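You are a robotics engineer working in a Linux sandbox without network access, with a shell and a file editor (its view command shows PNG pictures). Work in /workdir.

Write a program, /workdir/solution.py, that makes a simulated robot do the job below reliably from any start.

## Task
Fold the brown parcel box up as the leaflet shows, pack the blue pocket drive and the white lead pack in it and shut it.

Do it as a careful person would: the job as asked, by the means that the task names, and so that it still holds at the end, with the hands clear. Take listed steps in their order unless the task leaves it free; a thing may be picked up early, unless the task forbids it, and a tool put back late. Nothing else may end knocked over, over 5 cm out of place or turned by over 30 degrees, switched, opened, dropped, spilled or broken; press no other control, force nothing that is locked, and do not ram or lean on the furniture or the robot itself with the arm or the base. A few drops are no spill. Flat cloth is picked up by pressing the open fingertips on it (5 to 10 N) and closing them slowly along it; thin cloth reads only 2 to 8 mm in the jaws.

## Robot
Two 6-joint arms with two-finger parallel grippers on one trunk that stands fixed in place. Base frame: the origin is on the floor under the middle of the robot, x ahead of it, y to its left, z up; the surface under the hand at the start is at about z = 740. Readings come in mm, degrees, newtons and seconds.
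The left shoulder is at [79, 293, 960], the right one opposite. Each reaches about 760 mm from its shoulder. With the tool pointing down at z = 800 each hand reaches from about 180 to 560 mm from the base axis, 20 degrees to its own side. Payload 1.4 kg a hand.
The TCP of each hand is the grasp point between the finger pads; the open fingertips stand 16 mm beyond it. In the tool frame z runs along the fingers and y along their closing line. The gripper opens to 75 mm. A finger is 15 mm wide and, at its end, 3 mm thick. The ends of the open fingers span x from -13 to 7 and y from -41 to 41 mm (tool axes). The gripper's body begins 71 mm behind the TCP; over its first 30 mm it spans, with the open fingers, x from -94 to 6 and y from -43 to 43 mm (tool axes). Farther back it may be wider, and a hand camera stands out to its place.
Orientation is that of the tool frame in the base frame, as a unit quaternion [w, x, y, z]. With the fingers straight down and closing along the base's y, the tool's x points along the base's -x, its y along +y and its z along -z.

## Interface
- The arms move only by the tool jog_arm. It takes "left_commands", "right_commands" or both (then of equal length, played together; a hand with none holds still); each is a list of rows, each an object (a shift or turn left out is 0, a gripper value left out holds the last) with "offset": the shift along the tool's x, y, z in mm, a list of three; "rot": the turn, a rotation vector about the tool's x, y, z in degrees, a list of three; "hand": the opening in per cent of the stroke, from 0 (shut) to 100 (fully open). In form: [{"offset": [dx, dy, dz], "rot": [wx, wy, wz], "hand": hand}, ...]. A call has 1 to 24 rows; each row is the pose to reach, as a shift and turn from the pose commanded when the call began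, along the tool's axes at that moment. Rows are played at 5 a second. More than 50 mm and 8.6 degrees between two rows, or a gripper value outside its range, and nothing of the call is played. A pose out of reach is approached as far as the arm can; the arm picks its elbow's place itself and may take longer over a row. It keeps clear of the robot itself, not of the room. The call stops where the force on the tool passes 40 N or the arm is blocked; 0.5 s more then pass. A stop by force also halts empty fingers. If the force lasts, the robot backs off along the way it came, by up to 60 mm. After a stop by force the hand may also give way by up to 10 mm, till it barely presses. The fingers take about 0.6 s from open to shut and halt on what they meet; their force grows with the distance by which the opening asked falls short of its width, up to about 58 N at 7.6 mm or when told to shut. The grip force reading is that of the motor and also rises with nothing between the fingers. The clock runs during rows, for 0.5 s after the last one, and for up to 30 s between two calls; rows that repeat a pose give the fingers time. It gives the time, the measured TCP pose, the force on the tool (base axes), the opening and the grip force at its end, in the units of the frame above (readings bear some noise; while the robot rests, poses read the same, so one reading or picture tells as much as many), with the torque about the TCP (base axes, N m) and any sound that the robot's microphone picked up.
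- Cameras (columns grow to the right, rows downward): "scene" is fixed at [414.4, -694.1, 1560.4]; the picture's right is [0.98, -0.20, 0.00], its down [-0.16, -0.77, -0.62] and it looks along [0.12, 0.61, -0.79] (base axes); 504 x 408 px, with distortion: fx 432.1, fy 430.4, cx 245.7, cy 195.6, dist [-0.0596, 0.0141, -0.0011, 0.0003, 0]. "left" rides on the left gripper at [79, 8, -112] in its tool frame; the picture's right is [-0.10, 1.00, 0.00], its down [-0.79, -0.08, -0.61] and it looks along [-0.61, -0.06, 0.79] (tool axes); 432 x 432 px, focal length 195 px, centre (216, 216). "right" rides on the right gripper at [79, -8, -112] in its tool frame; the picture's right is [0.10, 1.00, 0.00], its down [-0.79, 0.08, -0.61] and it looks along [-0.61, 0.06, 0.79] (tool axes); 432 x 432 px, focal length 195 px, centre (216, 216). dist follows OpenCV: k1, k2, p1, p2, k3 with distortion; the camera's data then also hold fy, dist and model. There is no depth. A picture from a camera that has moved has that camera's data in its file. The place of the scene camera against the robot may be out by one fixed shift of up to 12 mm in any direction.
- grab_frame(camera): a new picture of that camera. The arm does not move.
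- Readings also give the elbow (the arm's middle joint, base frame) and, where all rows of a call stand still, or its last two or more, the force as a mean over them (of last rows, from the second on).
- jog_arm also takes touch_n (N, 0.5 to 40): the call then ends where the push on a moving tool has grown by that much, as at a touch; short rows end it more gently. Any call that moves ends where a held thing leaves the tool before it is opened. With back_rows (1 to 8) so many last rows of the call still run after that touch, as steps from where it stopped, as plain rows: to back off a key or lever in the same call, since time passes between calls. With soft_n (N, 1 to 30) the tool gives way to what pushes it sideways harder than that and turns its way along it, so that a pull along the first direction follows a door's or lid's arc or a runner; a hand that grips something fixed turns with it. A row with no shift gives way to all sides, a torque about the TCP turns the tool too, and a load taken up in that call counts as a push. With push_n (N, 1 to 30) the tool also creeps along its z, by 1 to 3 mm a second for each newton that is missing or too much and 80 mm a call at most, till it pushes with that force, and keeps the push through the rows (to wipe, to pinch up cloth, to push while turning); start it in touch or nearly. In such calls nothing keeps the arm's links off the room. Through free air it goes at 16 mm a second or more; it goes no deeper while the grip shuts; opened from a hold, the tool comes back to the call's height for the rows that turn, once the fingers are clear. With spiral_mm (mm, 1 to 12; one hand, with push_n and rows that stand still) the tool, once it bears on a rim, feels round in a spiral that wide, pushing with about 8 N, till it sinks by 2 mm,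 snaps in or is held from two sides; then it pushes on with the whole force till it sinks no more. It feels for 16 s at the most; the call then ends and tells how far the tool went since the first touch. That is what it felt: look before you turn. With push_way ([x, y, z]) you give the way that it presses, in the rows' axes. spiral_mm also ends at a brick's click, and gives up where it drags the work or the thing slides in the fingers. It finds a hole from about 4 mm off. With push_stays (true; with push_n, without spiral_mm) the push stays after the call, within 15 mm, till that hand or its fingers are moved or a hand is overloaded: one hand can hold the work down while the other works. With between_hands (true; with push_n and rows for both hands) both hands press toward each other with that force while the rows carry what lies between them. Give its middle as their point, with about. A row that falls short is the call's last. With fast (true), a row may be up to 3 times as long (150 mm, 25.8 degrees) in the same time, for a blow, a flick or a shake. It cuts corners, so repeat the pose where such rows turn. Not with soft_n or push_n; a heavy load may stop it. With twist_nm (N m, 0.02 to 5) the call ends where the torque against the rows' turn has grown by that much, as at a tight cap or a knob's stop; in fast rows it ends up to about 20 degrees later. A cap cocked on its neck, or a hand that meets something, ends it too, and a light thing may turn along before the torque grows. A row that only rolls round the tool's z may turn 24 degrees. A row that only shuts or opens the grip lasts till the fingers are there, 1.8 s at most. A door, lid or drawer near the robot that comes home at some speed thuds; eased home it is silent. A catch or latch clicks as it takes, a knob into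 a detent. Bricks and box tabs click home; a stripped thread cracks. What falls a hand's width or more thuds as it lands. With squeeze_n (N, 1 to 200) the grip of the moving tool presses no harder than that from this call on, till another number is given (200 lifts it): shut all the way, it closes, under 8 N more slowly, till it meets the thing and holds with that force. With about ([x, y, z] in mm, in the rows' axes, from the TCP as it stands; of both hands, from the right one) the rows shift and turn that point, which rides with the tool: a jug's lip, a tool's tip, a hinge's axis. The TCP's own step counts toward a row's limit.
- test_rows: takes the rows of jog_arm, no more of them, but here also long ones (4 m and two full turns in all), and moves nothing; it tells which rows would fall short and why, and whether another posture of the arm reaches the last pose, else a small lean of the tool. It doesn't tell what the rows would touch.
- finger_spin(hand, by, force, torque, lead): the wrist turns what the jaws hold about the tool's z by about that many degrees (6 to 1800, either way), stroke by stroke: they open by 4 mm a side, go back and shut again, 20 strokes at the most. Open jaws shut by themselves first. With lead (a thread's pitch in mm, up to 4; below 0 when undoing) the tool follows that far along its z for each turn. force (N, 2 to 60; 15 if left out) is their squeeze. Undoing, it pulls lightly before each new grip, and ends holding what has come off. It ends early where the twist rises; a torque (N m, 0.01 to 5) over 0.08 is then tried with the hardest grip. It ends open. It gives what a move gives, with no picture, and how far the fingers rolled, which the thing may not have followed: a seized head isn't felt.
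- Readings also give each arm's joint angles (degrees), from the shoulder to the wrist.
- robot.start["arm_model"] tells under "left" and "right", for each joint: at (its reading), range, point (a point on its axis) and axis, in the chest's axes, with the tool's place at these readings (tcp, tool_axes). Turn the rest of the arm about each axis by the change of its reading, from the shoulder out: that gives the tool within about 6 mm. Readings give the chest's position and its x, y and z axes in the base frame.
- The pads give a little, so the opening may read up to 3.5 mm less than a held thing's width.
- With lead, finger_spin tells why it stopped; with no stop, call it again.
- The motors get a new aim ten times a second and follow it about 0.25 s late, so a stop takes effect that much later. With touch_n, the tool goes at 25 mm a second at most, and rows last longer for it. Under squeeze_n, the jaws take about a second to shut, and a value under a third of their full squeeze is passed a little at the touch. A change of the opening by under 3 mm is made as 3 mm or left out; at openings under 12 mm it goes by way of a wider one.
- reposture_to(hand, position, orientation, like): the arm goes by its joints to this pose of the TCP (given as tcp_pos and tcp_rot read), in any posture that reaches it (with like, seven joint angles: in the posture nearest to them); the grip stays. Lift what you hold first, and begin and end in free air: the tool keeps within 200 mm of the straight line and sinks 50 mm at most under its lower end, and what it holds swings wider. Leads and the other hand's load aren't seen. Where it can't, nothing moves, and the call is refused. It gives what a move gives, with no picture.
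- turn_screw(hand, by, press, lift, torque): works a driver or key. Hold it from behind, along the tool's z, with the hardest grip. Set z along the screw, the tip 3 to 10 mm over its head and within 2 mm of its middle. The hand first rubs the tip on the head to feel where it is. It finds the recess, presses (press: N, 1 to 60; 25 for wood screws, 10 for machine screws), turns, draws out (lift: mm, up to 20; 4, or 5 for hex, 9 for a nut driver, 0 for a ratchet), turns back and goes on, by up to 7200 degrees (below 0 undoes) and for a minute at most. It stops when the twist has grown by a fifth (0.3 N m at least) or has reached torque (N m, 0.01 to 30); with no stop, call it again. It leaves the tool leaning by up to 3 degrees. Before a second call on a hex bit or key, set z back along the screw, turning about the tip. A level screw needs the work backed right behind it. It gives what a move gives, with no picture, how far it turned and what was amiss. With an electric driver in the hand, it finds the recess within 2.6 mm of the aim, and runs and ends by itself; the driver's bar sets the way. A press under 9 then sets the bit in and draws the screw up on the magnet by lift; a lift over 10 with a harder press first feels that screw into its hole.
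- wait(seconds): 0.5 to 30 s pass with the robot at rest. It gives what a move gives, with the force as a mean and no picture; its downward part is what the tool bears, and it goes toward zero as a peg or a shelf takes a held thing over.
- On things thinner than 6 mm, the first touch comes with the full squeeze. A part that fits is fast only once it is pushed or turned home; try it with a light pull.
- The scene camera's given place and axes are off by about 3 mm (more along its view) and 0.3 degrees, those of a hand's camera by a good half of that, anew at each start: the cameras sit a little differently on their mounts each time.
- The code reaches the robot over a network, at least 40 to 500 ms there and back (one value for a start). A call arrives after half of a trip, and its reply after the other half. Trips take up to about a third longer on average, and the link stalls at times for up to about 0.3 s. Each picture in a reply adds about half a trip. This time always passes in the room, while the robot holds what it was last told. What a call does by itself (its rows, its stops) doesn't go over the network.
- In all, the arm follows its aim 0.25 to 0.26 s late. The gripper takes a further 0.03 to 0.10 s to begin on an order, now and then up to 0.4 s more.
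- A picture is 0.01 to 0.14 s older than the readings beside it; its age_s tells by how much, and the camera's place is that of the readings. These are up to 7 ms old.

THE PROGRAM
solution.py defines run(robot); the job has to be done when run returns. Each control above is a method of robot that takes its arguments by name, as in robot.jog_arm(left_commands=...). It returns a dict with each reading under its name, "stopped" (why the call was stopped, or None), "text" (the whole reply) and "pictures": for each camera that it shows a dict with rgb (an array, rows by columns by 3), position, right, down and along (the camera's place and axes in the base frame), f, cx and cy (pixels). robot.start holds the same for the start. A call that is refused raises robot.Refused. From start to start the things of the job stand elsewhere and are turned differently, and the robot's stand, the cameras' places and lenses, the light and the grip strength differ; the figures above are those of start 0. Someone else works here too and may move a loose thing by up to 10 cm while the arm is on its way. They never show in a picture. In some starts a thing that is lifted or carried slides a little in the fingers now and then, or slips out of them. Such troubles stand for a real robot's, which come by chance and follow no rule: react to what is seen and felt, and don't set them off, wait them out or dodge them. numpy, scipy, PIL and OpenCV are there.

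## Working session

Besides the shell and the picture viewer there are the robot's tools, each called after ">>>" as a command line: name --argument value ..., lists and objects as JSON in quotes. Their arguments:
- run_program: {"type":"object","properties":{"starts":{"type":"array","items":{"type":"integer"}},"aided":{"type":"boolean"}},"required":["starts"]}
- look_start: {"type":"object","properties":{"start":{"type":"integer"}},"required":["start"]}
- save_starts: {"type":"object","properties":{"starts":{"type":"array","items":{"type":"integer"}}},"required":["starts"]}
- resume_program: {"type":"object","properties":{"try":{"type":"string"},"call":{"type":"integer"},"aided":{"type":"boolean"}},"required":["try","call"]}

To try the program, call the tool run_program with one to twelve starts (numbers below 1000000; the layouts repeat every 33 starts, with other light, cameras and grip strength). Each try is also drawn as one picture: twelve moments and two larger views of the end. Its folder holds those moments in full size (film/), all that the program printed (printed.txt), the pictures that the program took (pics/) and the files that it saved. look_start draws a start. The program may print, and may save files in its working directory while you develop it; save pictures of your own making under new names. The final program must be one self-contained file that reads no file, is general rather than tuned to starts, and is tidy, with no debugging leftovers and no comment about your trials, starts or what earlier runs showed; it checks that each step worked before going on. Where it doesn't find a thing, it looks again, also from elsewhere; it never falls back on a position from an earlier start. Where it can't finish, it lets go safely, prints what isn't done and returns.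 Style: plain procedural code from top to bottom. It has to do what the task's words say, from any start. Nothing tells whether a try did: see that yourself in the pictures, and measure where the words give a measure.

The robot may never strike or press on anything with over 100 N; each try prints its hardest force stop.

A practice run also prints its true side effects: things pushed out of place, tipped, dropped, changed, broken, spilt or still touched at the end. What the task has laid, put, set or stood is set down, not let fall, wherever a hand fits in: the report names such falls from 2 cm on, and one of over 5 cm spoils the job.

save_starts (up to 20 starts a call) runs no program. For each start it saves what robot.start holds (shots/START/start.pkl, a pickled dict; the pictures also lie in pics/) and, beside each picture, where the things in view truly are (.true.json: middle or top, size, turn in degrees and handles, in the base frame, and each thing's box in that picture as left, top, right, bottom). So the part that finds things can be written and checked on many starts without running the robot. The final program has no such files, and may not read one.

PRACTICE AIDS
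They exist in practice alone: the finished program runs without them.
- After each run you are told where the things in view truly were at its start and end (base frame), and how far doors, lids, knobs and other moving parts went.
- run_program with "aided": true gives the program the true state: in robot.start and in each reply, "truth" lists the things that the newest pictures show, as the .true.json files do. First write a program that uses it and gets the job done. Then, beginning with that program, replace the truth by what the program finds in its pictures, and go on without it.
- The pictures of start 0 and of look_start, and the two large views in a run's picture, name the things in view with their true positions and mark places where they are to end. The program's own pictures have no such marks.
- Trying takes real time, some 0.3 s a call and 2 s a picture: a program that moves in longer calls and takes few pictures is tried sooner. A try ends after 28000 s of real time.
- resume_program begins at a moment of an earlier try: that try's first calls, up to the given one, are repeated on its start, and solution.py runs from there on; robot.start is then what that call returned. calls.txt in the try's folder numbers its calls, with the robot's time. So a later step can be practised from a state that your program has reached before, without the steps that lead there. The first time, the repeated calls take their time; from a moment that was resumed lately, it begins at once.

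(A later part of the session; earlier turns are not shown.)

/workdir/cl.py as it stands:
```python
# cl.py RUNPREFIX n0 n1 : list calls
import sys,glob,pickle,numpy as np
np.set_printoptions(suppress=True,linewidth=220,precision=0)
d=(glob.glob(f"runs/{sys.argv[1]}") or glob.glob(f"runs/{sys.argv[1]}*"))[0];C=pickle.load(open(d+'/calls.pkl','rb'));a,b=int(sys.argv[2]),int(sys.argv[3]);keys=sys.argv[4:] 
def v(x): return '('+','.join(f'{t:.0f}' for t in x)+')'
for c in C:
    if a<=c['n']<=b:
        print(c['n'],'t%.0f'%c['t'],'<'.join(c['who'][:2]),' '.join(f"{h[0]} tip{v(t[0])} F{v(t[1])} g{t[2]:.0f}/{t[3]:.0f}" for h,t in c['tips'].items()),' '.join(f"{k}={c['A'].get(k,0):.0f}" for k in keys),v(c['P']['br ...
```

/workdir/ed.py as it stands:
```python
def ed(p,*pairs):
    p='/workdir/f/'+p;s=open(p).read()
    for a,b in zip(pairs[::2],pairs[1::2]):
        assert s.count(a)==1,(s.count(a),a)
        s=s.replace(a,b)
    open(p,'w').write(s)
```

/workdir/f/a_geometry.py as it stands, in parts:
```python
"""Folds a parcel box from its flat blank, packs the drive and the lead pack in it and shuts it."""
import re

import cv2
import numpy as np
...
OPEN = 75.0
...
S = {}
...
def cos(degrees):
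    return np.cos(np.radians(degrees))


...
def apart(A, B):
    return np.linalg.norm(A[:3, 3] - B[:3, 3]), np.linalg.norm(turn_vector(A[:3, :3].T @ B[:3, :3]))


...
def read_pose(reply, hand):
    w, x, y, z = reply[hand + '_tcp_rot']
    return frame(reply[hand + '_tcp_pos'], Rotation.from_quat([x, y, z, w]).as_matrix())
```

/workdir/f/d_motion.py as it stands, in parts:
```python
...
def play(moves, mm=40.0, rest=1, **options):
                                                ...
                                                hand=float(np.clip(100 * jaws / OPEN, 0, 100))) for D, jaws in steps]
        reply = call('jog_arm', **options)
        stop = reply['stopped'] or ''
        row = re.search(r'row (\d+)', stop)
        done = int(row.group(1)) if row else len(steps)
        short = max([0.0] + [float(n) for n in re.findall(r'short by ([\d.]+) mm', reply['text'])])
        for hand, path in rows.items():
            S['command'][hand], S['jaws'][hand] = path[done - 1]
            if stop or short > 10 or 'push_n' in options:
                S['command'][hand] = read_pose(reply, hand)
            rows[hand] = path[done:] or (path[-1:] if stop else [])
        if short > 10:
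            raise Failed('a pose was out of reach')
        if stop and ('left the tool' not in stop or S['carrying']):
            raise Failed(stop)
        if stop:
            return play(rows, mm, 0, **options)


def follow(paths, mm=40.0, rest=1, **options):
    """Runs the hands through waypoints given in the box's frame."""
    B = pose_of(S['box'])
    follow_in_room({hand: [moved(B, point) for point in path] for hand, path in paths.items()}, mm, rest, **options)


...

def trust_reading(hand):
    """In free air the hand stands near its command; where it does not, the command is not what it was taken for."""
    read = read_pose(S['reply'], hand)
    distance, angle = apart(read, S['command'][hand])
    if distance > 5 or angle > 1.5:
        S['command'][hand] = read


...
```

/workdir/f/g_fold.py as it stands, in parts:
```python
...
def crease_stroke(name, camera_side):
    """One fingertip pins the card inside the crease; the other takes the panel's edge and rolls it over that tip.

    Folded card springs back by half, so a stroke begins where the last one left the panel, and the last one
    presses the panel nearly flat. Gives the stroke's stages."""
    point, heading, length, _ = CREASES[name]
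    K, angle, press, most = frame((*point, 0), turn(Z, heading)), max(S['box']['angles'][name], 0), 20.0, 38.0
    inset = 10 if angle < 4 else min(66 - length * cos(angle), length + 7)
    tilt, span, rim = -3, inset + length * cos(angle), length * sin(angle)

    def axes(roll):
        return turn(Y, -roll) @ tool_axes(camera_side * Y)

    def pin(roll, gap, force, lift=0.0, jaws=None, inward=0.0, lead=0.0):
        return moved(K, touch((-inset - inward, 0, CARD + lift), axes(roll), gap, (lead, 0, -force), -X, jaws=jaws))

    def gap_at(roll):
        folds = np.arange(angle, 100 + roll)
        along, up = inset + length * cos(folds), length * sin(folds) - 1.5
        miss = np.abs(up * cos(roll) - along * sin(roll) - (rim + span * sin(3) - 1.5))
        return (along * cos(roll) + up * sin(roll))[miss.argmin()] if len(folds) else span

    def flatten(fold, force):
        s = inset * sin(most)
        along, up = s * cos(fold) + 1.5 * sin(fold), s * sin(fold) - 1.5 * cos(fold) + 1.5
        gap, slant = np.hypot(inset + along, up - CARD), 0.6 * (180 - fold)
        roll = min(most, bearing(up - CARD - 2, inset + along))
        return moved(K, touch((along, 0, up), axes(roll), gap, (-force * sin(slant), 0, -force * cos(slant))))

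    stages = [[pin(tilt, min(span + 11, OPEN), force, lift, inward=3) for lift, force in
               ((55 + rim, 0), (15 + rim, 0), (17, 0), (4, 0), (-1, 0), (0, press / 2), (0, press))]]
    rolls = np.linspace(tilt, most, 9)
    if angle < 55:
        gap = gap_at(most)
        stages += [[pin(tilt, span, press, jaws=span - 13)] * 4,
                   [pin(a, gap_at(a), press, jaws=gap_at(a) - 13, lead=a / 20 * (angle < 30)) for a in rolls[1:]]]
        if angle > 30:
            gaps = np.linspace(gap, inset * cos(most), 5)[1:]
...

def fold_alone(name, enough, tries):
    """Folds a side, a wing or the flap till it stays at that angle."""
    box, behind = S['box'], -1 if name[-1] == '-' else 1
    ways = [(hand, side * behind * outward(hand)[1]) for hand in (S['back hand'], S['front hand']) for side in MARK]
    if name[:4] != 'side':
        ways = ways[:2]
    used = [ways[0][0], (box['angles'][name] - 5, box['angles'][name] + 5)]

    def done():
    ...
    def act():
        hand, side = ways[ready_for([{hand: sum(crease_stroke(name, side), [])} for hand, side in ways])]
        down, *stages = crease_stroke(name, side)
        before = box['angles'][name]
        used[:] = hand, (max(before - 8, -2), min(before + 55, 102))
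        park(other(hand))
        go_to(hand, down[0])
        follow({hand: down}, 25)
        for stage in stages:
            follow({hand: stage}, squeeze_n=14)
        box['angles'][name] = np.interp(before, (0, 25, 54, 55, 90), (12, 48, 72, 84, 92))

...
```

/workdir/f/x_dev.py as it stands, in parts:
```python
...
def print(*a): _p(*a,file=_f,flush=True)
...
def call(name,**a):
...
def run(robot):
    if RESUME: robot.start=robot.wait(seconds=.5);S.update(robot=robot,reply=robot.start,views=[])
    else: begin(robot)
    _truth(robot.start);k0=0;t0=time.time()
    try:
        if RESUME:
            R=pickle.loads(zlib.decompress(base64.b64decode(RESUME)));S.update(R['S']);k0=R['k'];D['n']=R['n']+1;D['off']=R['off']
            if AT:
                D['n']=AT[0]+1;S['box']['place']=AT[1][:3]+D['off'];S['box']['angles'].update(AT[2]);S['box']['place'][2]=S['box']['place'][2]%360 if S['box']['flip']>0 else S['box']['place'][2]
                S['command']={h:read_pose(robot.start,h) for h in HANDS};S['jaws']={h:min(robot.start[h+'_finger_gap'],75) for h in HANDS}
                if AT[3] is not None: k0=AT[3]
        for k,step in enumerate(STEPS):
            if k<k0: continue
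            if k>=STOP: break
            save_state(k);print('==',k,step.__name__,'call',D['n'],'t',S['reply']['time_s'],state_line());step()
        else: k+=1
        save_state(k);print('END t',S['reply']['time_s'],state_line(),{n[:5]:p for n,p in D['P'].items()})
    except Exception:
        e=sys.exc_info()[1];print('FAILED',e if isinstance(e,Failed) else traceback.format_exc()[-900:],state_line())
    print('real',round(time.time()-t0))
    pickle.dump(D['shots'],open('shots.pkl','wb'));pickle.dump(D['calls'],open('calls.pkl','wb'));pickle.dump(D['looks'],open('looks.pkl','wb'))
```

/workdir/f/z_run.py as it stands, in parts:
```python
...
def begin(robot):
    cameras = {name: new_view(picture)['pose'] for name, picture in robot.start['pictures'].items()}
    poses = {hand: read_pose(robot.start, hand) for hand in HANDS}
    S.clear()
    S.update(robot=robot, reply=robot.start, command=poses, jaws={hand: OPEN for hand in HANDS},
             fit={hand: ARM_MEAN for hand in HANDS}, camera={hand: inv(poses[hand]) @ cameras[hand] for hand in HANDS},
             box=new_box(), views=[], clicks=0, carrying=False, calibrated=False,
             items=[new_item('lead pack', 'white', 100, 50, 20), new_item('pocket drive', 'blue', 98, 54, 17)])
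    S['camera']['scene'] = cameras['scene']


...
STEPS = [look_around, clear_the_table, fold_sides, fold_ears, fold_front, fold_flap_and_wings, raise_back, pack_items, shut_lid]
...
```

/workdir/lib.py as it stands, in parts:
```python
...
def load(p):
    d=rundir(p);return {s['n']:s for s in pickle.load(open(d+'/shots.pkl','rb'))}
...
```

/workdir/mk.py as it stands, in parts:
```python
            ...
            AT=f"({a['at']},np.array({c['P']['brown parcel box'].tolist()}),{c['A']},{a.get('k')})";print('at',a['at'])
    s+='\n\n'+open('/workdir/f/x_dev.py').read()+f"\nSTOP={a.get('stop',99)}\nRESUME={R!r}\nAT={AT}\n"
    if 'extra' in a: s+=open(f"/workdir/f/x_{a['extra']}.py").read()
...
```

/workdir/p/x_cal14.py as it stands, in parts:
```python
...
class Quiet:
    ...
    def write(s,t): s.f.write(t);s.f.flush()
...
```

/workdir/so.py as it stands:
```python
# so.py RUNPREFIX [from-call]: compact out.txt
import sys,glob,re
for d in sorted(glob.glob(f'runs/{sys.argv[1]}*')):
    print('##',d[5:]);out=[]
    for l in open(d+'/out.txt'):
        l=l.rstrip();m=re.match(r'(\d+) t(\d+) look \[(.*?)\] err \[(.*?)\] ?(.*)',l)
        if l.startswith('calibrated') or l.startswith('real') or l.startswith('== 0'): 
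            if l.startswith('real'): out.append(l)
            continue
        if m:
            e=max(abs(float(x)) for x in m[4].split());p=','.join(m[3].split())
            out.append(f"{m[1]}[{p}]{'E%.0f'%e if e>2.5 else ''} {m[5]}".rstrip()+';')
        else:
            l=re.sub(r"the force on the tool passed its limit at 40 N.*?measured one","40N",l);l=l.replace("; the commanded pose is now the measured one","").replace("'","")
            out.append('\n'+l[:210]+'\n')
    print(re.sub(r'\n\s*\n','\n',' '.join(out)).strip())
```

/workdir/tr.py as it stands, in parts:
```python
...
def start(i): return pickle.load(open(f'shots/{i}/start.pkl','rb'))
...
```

```bash
cd /workdir; cat runs/060_start0/out.txt | cut -c1-330
```

```text
== 2 exp call 166 t 338.9 s-:81
169 rolled tip [93.4 -1.9 11.7] cmd [93.4 -1.9 11.7] F [ 3.3  2.9 18.1] g43/0 a18 [ 388.  -80. -180.] t 346.8
time_s: 346.8 / left_tcp_pos: [296.9, 383.0, 949.8] / left_tcp_rot: [0.006, 0.375, 0.927, 0.004] / left_co ["right joints allow a turn about the tool's z of: [180.0, -50.0]"]
170 still tip [93.2 -1.8 11.7] cmd [93.4 -1.9 11.7] F [ 1.7  1.6 18.2] g43/0 a18 [ 388.  -80. -180.] t 348.0
171 out tip [93.9 -8.1 59.9] cmd [111.4   0.1  94.3] F [-1.7 -1.3 -0.6] g75/0 a18 [ 391.  -80. -180.] t 350.4
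174 t353 look [390 -83 180] err [-0.2 -0.7 -0.1] s+=16(18)
177 opened tip [107.4   1.3  11.9] cmd [107.4   1.3  11.9] F [-6.  -2.4 12.6] g75/0 a33 [ 390.  -80. -180.] t 362.1
181 t366 look [388 -83 180] err [ 0.6 -0.4  0. ] s+=30(33)
184 opened tip [103.5   0.6  11.7] cmd [103.5   0.6  11.7] F [-4.8 -2.9 14. ] g75/0 a58 [ 387.  -80. -179.] t 375.9
188 t380 look [387 -83 180] err [ 1.  -0.8 -0.7] s+=58(58)
191 opened tip [  0.5 317.5  13.6] cmd [  0.5 317.5  13.6] F [ 2.  -2.4  5.4] g75/0 a16 [ 387.  -83. -180.] t 391.8
195 t398 look [387 -87 180] err [ 1.6 -0.9  0. ] fl=15(16)
198 opened tip [  0.3 305.2  14.7] cmd [  0.3 305.2  14.7] F [-3.4 -2.7  3.2] g75/0 a34 [ 388.  -90. -180.] t 409.1
202 t416 look [387 -94 180] err [ 0.6 -1.1 -0.2] fl=35(34)
  !! 205 ['stroke:1810', 'exp:1817'] ['stopped in row 3 (right hand): the force on the tool passed its limit at 42 N (the readings are from after the stop); the commanded pose is now the measured one']
stopped in row 3 (right hand): the force on the tool passed its limit at 42 N (the readings are from after the stop); the commanded pose is now the measured one
209 opened tip [111.6 221.1  12.9] cmd [111.6 221.1  12.9] F [-5.7 -2.  10. ] g75/1 a19 [ 384.  -92. -180.] t 432.7
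213 t437 look [382 -95 180] err [ 0.7 -0.4 -0.2] w+=19(19)
216 opened tip [-124.1  217.9   16. ] cmd [-124.1  217.9   16. ] F [ 3.6 -0.7  0.9] g75/0 a20 [ 392.  -95. -179.] t 445.6
220 t450 look [391 -98 181] err [ 0.4 -0.6 -0.2] w-=20(20)
223 opened tip [-109.1  216.7   16.9] cmd [-109.1  216.7   16.9] F [ 3.2 -0.8  1. ] g74/0 a38 [ 403.  -98. -178.] t 458.7
227 t463 look [ 402 -100  182] err [ 0.3  0.3 -0.1] w-=41(38)
END t 462.9 fl34 s+:57 s-:80 w+:19 w-:38 {'brown': array([ 403.,  -98., -178.,    2.,    0.]), 'blue ': array([ 673.,   95., -155.,    8.,    0.]), 'white': array([ 490.,  202., -130.,   10.,    0.]), 'leafl': array([ 818., -200.,  -81.,  133.,    0.])}
real 138
```

```bash
cd /workdir; grep -n -B3 -A6 "reposture_to" p/a_motion.py | head -50; grep -c reposture runs/017*/calls.txt; grep -B1 reposture runs/017*/calls.txt | head -12
```

```text
3
4 10.7 s jog_arm
5 11.7 s reposture_to
--
35 77.5 s jog_arm
36 78.6 s reposture_to
--
52 123.3 s wait
53 124.3 s reposture_to
```

```bash
cd /workdir; python3 -c "
import pickle;s=pickle.load(open('shots/0/start.pkl','rb'));print(list(s))"
python3 - <<'E'
from ed import ed
ed('d_motion.py',"""            if stop or short > 10 or 'push_n' in options:
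                S['command'][hand] = read_pose(reply, hand)
""","""            if stop or short > 10:
                S['command'][hand] = read_pose(reply, hand)
            if stop or short or 'push_n' in options:
                S['adrift'].add(hand)
""",'''def trust_reading(hand):
    """In free air the hand stands near its command; where it does not, the command is not what it was taken for."""
    read = read_pose(S['reply'], hand)
    distance, angle = apart(read, S['command'][hand])
    if distance > 5 or angle > 1.5:
        S['command'][hand] = read
''','''def anchor(hand):
    """Rows count from the commanded pose, which pushes and stops alter: in free air, sets it anew."""
    reply = S['reply']
    distance, angle = apart(read_pose(reply, hand), S['command'][hand])
    if hand in S['adrift'] or distance > 5 or angle > 1.5:
        S['command'][hand] = read_pose(reply, hand)
        S['adrift'].discard(hand)
        with suppress(Failed):
            call('reposture_to', hand=hand, position=list(reply[hand + '_tcp_pos']),
                 orientation=list(reply[hand + '_tcp_rot']), like=list(reply[hand + '_joint angles']))
''',"        trust_reading(hand)\n        ends","        anchor(hand)\n        ends","            trust_reading(hand)\n        except","            anchor(hand)\n        except")
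ed('a_geometry.py',"import re\n","import re\nfrom contextlib import suppress\n")
ed('z_run.py',"clicks=0,","adrift=set(), clicks=0,")
ed('x_dev.py',"S.update(R['S']);","S.update(R['S']);S.setdefault('adrift',set());")
s=open('f/g_fold.py').read()
a=s.index("    stages = [[pin(tilt, min(span");b=s.index("def fold_alone")
s=s[:a]+'''    down = [pin(tilt, min(span + 11, OPEN), force, lift, inward=3) for lift, force in
            ((55 + rim, 0), (15 + rim, 0), (17, 0), (4, 0), (-1, 0), (0, 0.4 * press), (0, 0.8 * press))]
    rolls, pinned, flat = np.linspace(tilt, most, 9), down[-1:] * 2, []
    if angle < 55:
        gap = gap_at(most)
        pinned += [pin(tilt, span, press, jaws=span - 13)] * 4
        pinned += [pin(a, gap_at(a), press, jaws=gap_at(a) - 13) for a in rolls[1:]]
        if angle > 27:
            gaps = np.linspace(gap, inset * cos(most), 5)[1:]
            pinned += [pin(most, gap, press, jaws=max(gap - 13, gaps[-1] - 4), lead=-3) for gap in gaps] 
            gap = gaps[-1]
    else:
        gap, folds = inset * cos(most) + 1.5, np.linspace(134, 166, 7)
        pinned += [pin(a, OPEN, press, inward=3) for a in rolls[1:-2]] + [pin(most, 66, press, lead=-2)] * 3
        pinned += [pin(most, g, press, lead=-4) for g in np.linspace(60, gap, 5)]
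        flat = [flatten(fold, length / 3) for fold in folds] + [flatten(folds[-1], length / 3)] * 2
        flat += [flatten(fold, length / 3 * (fold - 110) / 66) for fold in folds[-2::-1]] + [pin(most, gap, press / 2)]
    out = [pin(most - 20 * t, gap + t * (OPEN - gap), press * (0.9 - 0.8 * t), lead=2) for t in np.arange(1, 7) / 6]
    out += [pin(most - back, OPEN, 0, lift) for lift, back in ((4, 20), (25, 26), (55, 32), (90, 36))]
    return down, pinned + pinned[-1:], flat + out


'''.replace("gaps] \n","gaps]\n")+s[b:]
open('f/g_fold.py','w').write(s)
ed('g_fold.py',"down, *stages = crease_stroke(name, side)","down, pinned, out = crease_stroke(name, side)",
"""        for stage in stages:
            follow({hand: stage}, squeeze_n=14)
""","""        follow({hand: pinned}, squeeze_n=14, push_n=19)
        follow({hand: out})
""","Gives the stroke's stages.","Gives the way down, the pinned part and the rest.")
E
cat > f/x_e3.py <<'E'
def exp():
    fold_alone('side+',81.5,7);fold_alone('flap',44,5);fold_alone('wing+',86,7);fold_alone('wing-',86,7)
STEPS[2]=exp
E
python3 mk.py res=058_start0:2 at=165 stop=3 extra=e3; grep -n "def rise" -A10 f/d_motion.py | head -3
```

```text
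['stopped', 'text', 'time_s', 'left_tcp_pos', 'left_tcp_rot', 'left_contact_force', 'left_moment', 'left_finger_gap', 'left_grasp_force', 'left_joint angles', 'left_elbow', 'right_tcp_pos', 'right_tcp_rot', 'right_contact_force', 'right_moment', 'right_finger_gap', 'right_grasp_force', 'right_joint angles', 'right_elbow', 'chest position', 'chest axes', 'pictures', 'arm_model']
resume 058_start0 call 49 t 102.1 ['49 102.2 s grab_frame\n']
at 165
96:def rise(hand, height):
97-    """Lifts the fingertips to that height: straight up, or a little toward the shoulder where the arm is stretched."""
98-    here = hand_now(hand)
```

>>> resume_program --try "058_start0" --call 165 --aided true

```text
start 0: the program ran to its end; ended at 676 s after 167 calls; force stops 1, the hardest at 40 N; side effects: none; picture: runs/061_start0/film.png
truly, at the start (base frame, mm): brown parcel box middle [527.0, -114.0, 741.0], turned 167.0 degrees; blue pocket drive middle [673.0, 95.0, 748.0], turned -155.0 degrees; brown parcel box inside top [527.0, -115.0, 743.0], turned 167.0 degrees; white lead pack middle [490.0, 202.0, 750.0], turned -130.0 degrees; brown parcel box lid flap middle [460.0, -410.0, 741.0], turned to 0.0 degrees (shut 90.0, open 0.0); brown parcel box right front ear middle [445.0, 15.0, 741.0], turned to -0.0 degrees (shut 90.0, open 0.0); brown parcel box right lid wing middle [385.0, -297.0, 741.0], turned to 0.0 degrees (shut 90.0, open 0.0); brown parcel box inner wall middle [562.0, 44.0, 741.0], turned to 0.0 degrees (shut 90.0, open 0.0); brown parcel box lid middle [482.0, -316.0, 741.0], turned to 0.0 degrees (shut 90.0, open 0.0); brown parcel box wall top middle [556.0, 17.0, 741.0], turned to -0.0 degrees (shut 90.0, open 0.0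); brown parcel box front wall middle [550.0, -10.0, 741.0], turned to -0.0 degrees (shut 90.0, open 0.0); brown parcel box right side middle [421.0, -90.0, 741.0], turned to 0.0 degrees (shut 90.0, open 0.0); brown parcel box left lid wing middle [577.0, -340.0, 741.0], turned to 0.0 degrees (shut 90.0, open 0.0); brown parcel box right back ear middle [398.0, -193.0, 741.0], turned to 0.0 degrees (shut 90.0, open 0.0); brown parcel box back wall middle [504.0, -217.0, 741.0], turned to -0.0 degrees (shut 90.0, open 0.0); brown parcel box left front ear middle [656.0, -33.0, 741.0], turned to -0.0 degrees (shut 90.0, open 0.0)
truly, at the end (base frame, mm): brown parcel box middle [403.0, -104.0, 742.0], turned 175.0 degrees; blue pocket drive middle [673.0, 95.0, 748.0], turned -155.0 degrees; brown parcel box inside top [402.0, -106.0, 743.0], turned 175.0 degrees; white lead pack middle [490.0, 202.0, 750.0], turned -130.0 degrees; brown parcel box lid flap middle [376.0, -400.0, 756.0], turned to 47.8 degrees (shut 90.0, open 0.0); brown parcel box lid middle [384.0, -311.0, 741.0], turned to 0.0 degrees (shut 90.0, open 0.0); brown parcel box right lid wing middle [294.0, -306.0, 757.0], turned to 56.1 degrees (shut 90.0, open 0.0); brown parcel box left lid wing middle [482.0, -322.0, 742.0], turned to 0.6 degrees (shut 90.0, open 0.0); brown parcel box back wall middle [393.0, -210.0, 742.0], turned to -0.0 degrees (shut 90.0, open 0.0); brown parcel box right back ear middle [306.0, -202.0, 766.0], turned to -0.1 degrees (shut 90.0, open 0.0); brown parcel box left back ear middle [482.0, -217.0, 766.0], turned to -0.9 degrees (shut 90.0, open 0.0); brown parcel box right side middle [315.0, -97.0, 766.0], turned to 82.1 degrees (shut 90.0, open 0.0); brown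 parcel box left side middle [490.0, -112.0, 766.0], turned to 80.0 degrees (shut 90.0, open 0.0); brown parcel box front wall middle [412.0, 2.0, 742.0], turned to 0.1 degrees (shut 90.0, open 0.0); brown parcel box right front ear middle [325.0, 11.0, 766.0], turned to -0.1 degrees (shut 90.0, open 0.0); brown parcel box left front ear middle [500.0, -5.0, 766.0], turned to -0.8 degrees (shut 90.0, open 0.0)
truly, parts that move: brown parcel box lid flap turns from 90 (shut) to 0 (open) degrees: 0 at the start, 0 to 97.5 on the way, 47.8 at the end; brown parcel box right front ear turns from 90 (shut) to 0 (open) degrees: -0 at the start, -1.1 to 0.4 on the way, -0.1 at the end; brown parcel box right lid wing turns from 90 (shut) to 0 (open) degrees: 0 at the start, 0 to 133.7 on the way, 56.1 at the end; brown parcel box inner wall turns from 90 (shut) to 0 (open) degrees: 0 at the start, -0.1 to 0 on the way, -0.1 at the end; brown parcel box lid turns from 90 (shut) to 0 (open) degrees: 0 at the start, -0.2 to 0.2 on the way, 0 at the end; brown parcel box wall top turns from 90 (shut) to 0 (open) degrees: -0 at the start, -0.1 to -0 on the way, -0.1 at the end; brown parcel box front wall turns from 90 (shut) to 0 (open) degrees: -0 at the start, -0 to 0.7 on the way, 0.1 at the end; brown parcel box right side turns from 90 (shut) to 0 (open) degrees: 0 at the start, 0 to 128.9 on the way, 82.1 at the end
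```

```bash
cd /workdir; python3 so.py 061 | cut -c1-1500; python3 cl.py 061_start0 166 340 side+ flap wing+ | grep "act:" | cut -c1-140 | sed 's/act:[0-9]*<fold_alone:[0-9]*//' | tail -48
```

```text
## 061_start0
== 2 exp call 166 t 338.9 s-:81
 168[384,-83,181] s+=-1(0); 
  !! 171 [act:1130, fold_alone:1134] [stopped in row 16 (right hand): 40N]
Folding the side+: stopped in row 16 (right hand): 40N.
 176[387,-84,180] s+=13(15); 
184 t371 LOOK FAILED [387 -84 180] err [-7.8 -0.1  0.1] s+=30(26)
 194[396,-84,180] s+=23(26) s-=82(80); 202[404,-82,179] s+=32(36); 210[369,-99,180]; 218[367,-98,181] s+=67(65); 227[381,-98,179] s+=77(76) fe+=-2(-1) be+=-2(-1); 235[369,-110,174]; 244[381,-112,174] s+=81(80) fe+=-1(0) be+=-0(0); 253[391,-113,173] s+=84(82) fe+=-1(-0) be+=-0(0); 255[391,-114,173] fl=-1(0); 263[392,-111,172] fl=17(18); 271[392,-114,172] fl=48(48); 273[392,-112,172] w+=-1(1); 281[392,-112,173] w+=11(12); 289[400,-107,175] w+=32(33); 297[399,-107,175] w+=69(67); 306[400,-108,175] w+=55(52); 314[399,-107,175] w+=73(72); 323[400,-107,175] w+=59(56); 332[402,-107,175] w+=58(56); 
FAILED Folding the wing+ did not work fl48 s+:82 s-:80 w+:56
 real 411
196 t393  r tip(104,-1,-2) F(-2,-2,12) g75/0 side+=26 flap=0 wing+=1 (396,-81,180,1,0)
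197 t397  r tip(88,-2,12) F(7,3,18) g38/10 side+=72 flap=0 wing+=1 (404,-80,180,1,0)
198 t400  r tip(101,-0,89) F(-1,-2,0) g75/0 side+=36 flap=0 wing+=1 (405,-81,179,2,0)
212 t426  r tip(100,-1,-2) F(-1,-1,14) g75/0 side+=36 flap=0 wing+=1 (370,-96,-180,1,0)
213 t430  r tip(68,-1,2) F(5,1,21) g15/0 side+=129 flap=0 wing+=1 (368,-95,-179,1,0)
214 t433  r tip(101,-1,88) F(-1,0,-1) g75/0 side+=65 flap=0 wing+=1 (368,-95,-179,1,0)
220 t442  r tip(77,-1,-3) F(-0,-1,14) g75/0 side+=65 flap=0 wing+=1 (368,-95,-179,1,0)
221 t447  r tip(50,-1,9) F(-1,-2,23) g37/0 side+=124 flap=0 wing+=1 (368,-96,-179,1,0)
222 t452  r tip(75,-0,30) F(-5,-2,-2) g74/0 side+=76 flap=0 wing+=1 (382,-97,179,1,0)
223 t453  r tip(74,-0,88) F(-2,-1,-1) g74/0 side+=76 flap=0 wing+=1 (382,-97,179,1,0)
237 t479  r tip(69,-1,-3) F(-1,-0,15) g75/0 side+=76 flap=0 wing+=1 (369,-107,174,1,0)
238 t483  r tip(44,-1,11) F(7,-1,22) g43/0 side+=126 flap=0 wing+=1 (369,-107,174,1,0)
239 t488  r tip(66,-1,30) F(-3,-2,-1) g75/0 side+=80 flap=0 wing+=1 (381,-109,174,1,0)
240 t490  r tip(67,-1,89) F(-2,-2,-0) g75/0 side+=80 flap=0 wing+=1 (381,-109,174,1,0)
246 t498  r tip(67,0,-2) F(-0,-0,12) g75/0 side+=80 flap=0 wing+=1 (381,-109,174,1,0)
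247 t502  r tip(43,1,11) F(6,-0,24) g45/0 side+=126 flap=0 wing+=1 (381,-109,174,1,0)
248 t508  r tip(65,-0,30) F(-3,-2,-1) g74/0 side+=82 flap=0 wing+=1 (392,-111,173,1,0)
249 t509  r tip(66,1,90) F(4,4,0) g74/0 side+=82 flap=0 wing+=1 (392,-111,173,1,0)
257 t522  r tip(-2,304,-2) F(-4,1,13) g63/0 side+=82 flap=0 wing+=1 (392,-111,173,1,0)
258 t526  r tip(-2,292,11) F(1,3,18) g37/8 side+=82 flap=40 wing+=1 (393,-107,173,2,0)
259 t528  r tip(0,311,91) F(-2,-0,0) g74/0 side+=82 flap=18 wing+=1 (393,-106,173,1,0)
265 t541  r tip(-2,295,-2) F(1,-1,13) g74/0 side+=82 flap=18 wing+=1 (393,-106,173,1,0)
266 t545  r tip(-1,275,11) F(1,2,18) g37/0 side+=82 flap=98 wing+=1 (393,-109,172,2,0)
267 t548  r tip(1,292,91) F(-0,-1,-1) g75/0 side+=82 flap=48 wing+=1 (393,-109,172,2,0)
275 t560  r tip(103,217,-2) F(-0,1,17) g61/0 side+=82 flap=48 wing+=1 (393,-109,172,2,0)
276 t564  r tip(85,216,8) F(-2,-1,20) g32/0 side+=82 flap=48 wing+=12 (393,-108,173,2,0)
277 t567  r tip(106,218,91) F(-2,-1,-1) g75/0 side+=82 flap=48 wing+=12 (393,-108,173,2,0)
283 t576  r tip(94,218,-2) F(-1,0,9) g75/0 side+=82 flap=48 wing+=12 (393,-108,173,2,0)
284 t580  r tip(75,217,12) F(4,-0,14) g39/0 side+=82 flap=48 wing+=60 (399,-104,175,2,0)
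285 t582  r tip(91,219,90) F(0,0,-1) g74/0 side+=82 flap=48 wing+=33 (400,-104,175,2,0)
291 t591  r tip(90,217,-2) F(-2,1,10) g74/0 side+=82 flap=48 wing+=33 (400,-104,175,2,0)
292 t595  r tip(57,217,4) F(-1,-1,22) g18/0 side+=82 flap=48 wing+=134 (400,-104,175,2,0)
293 t598  r tip(86,218,88) F(0,0,-2) g75/0 side+=82 flap=48 wing+=67 (400,-104,175,2,0)
299 t607  r tip(73,217,-2) F(0,1,14) g75/0 side+=82 flap=48 wing+=67 (400,-104,175,2,0)
300 t611  r tip(46,217,10) F(6,-1,23) g39/0 side+=82 flap=48 wing+=67 (400,-104,175,2,0)
301 t616  r tip(69,219,30) F(-5,1,-3) g74/0 side+=82 flap=48 wing+=52 (400,-104,175,2,0)
302 t618  r tip(67,220,89) F(-1,-1,-2) g74/0 side+=82 flap=48 wing+=52 (400,-104,175,2,0)
308 t626  r tip(79,218,-2) F(0,1,14) g74/0 side+=82 flap=48 wing+=52 (400,-104,175,2,0)
309 t631  r tip(50,218,7) F(-2,-1,24) g29/0 side+=82 flap=48 wing+=129 (400,-104,175,2,0)
310 t634  r tip(75,220,87) F(-1,2,-0) g74/0 side+=82 flap=48 wing+=72 (400,-104,175,2,0)
316 t642  r tip(71,218,-2) F(-0,0,12) g72/0 side+=82 flap=48 wing+=72 (400,-104,175,2,0)
317 t646  r tip(46,219,10) F(4,-2,22) g39/0 side+=82 flap=48 wing+=72 (399,-104,175,2,0)
318 t652  r tip(69,219,31) F(-4,-0,-2) g75/0 side+=82 flap=48 wing+=56 (401,-104,175,2,0)
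319 t653  r tip(69,219,90) F(-2,0,0) g75/0 side+=82 flap=48 wing+=56 (401,-104,175,2,0)
325 t661  r tip(77,219,-2) F(-0,-1,13) g75/0 side+=82 flap=48 wing+=56 (401,-104,175,2,0)
326 t666  r tip(48,218,9) F(8,-0,23) g36/0 side+=82 flap=48 wing+=72 (401,-104,175,2,0)
327 t672  r tip(73,219,32) F(-5,-0,-3) g74/0 side+=82 flap=48 wing+=56 (403,-104,175,2,0)
328 t673  r tip(73,219,90) F(-0,0,0) g74/0 side+=82 flap=48 wing+=56 (403,-104,175,2,0)
```

```bash
cd /workdir; ls; wc -l f/*.py
```

```text
__pycache__
b.sh
bd.sh
cal.pkl
cal1.py
cal2.py
cal3.py
cal4.py
chk.py
cl.py
col.py
dry.py
ed.py
f
geo.py
kin.py
last.sh
leaf.py
lib.py
lst.py
mk.py
mock.py
mont.py
o.sh
o2.sh
ov.py
p
pics
res.py
rs.sh
runs
shape.py
shots
so.py
solution.py
st.py
start0
t1.py
t2.py
t3.py
t4.py
t5.py
t6.py
tmpl.py
top.py
top2.py
tr.py
txt.py
v
vw.py
z1.py
z2.py
  224 f/a_geometry.py
  104 f/b_things.py
  198 f/c_vision.py
  148 f/d_motion.py
  210 f/e_look.py
  149 f/f_place.py
  423 f/g_fold.py
  182 f/h_items.py
   83 f/x_dev.py
   12 f/x_e1.py
   25 f/x_e2.py
    3 f/x_e3.py
   58 f/z_run.py
 1819 total
```

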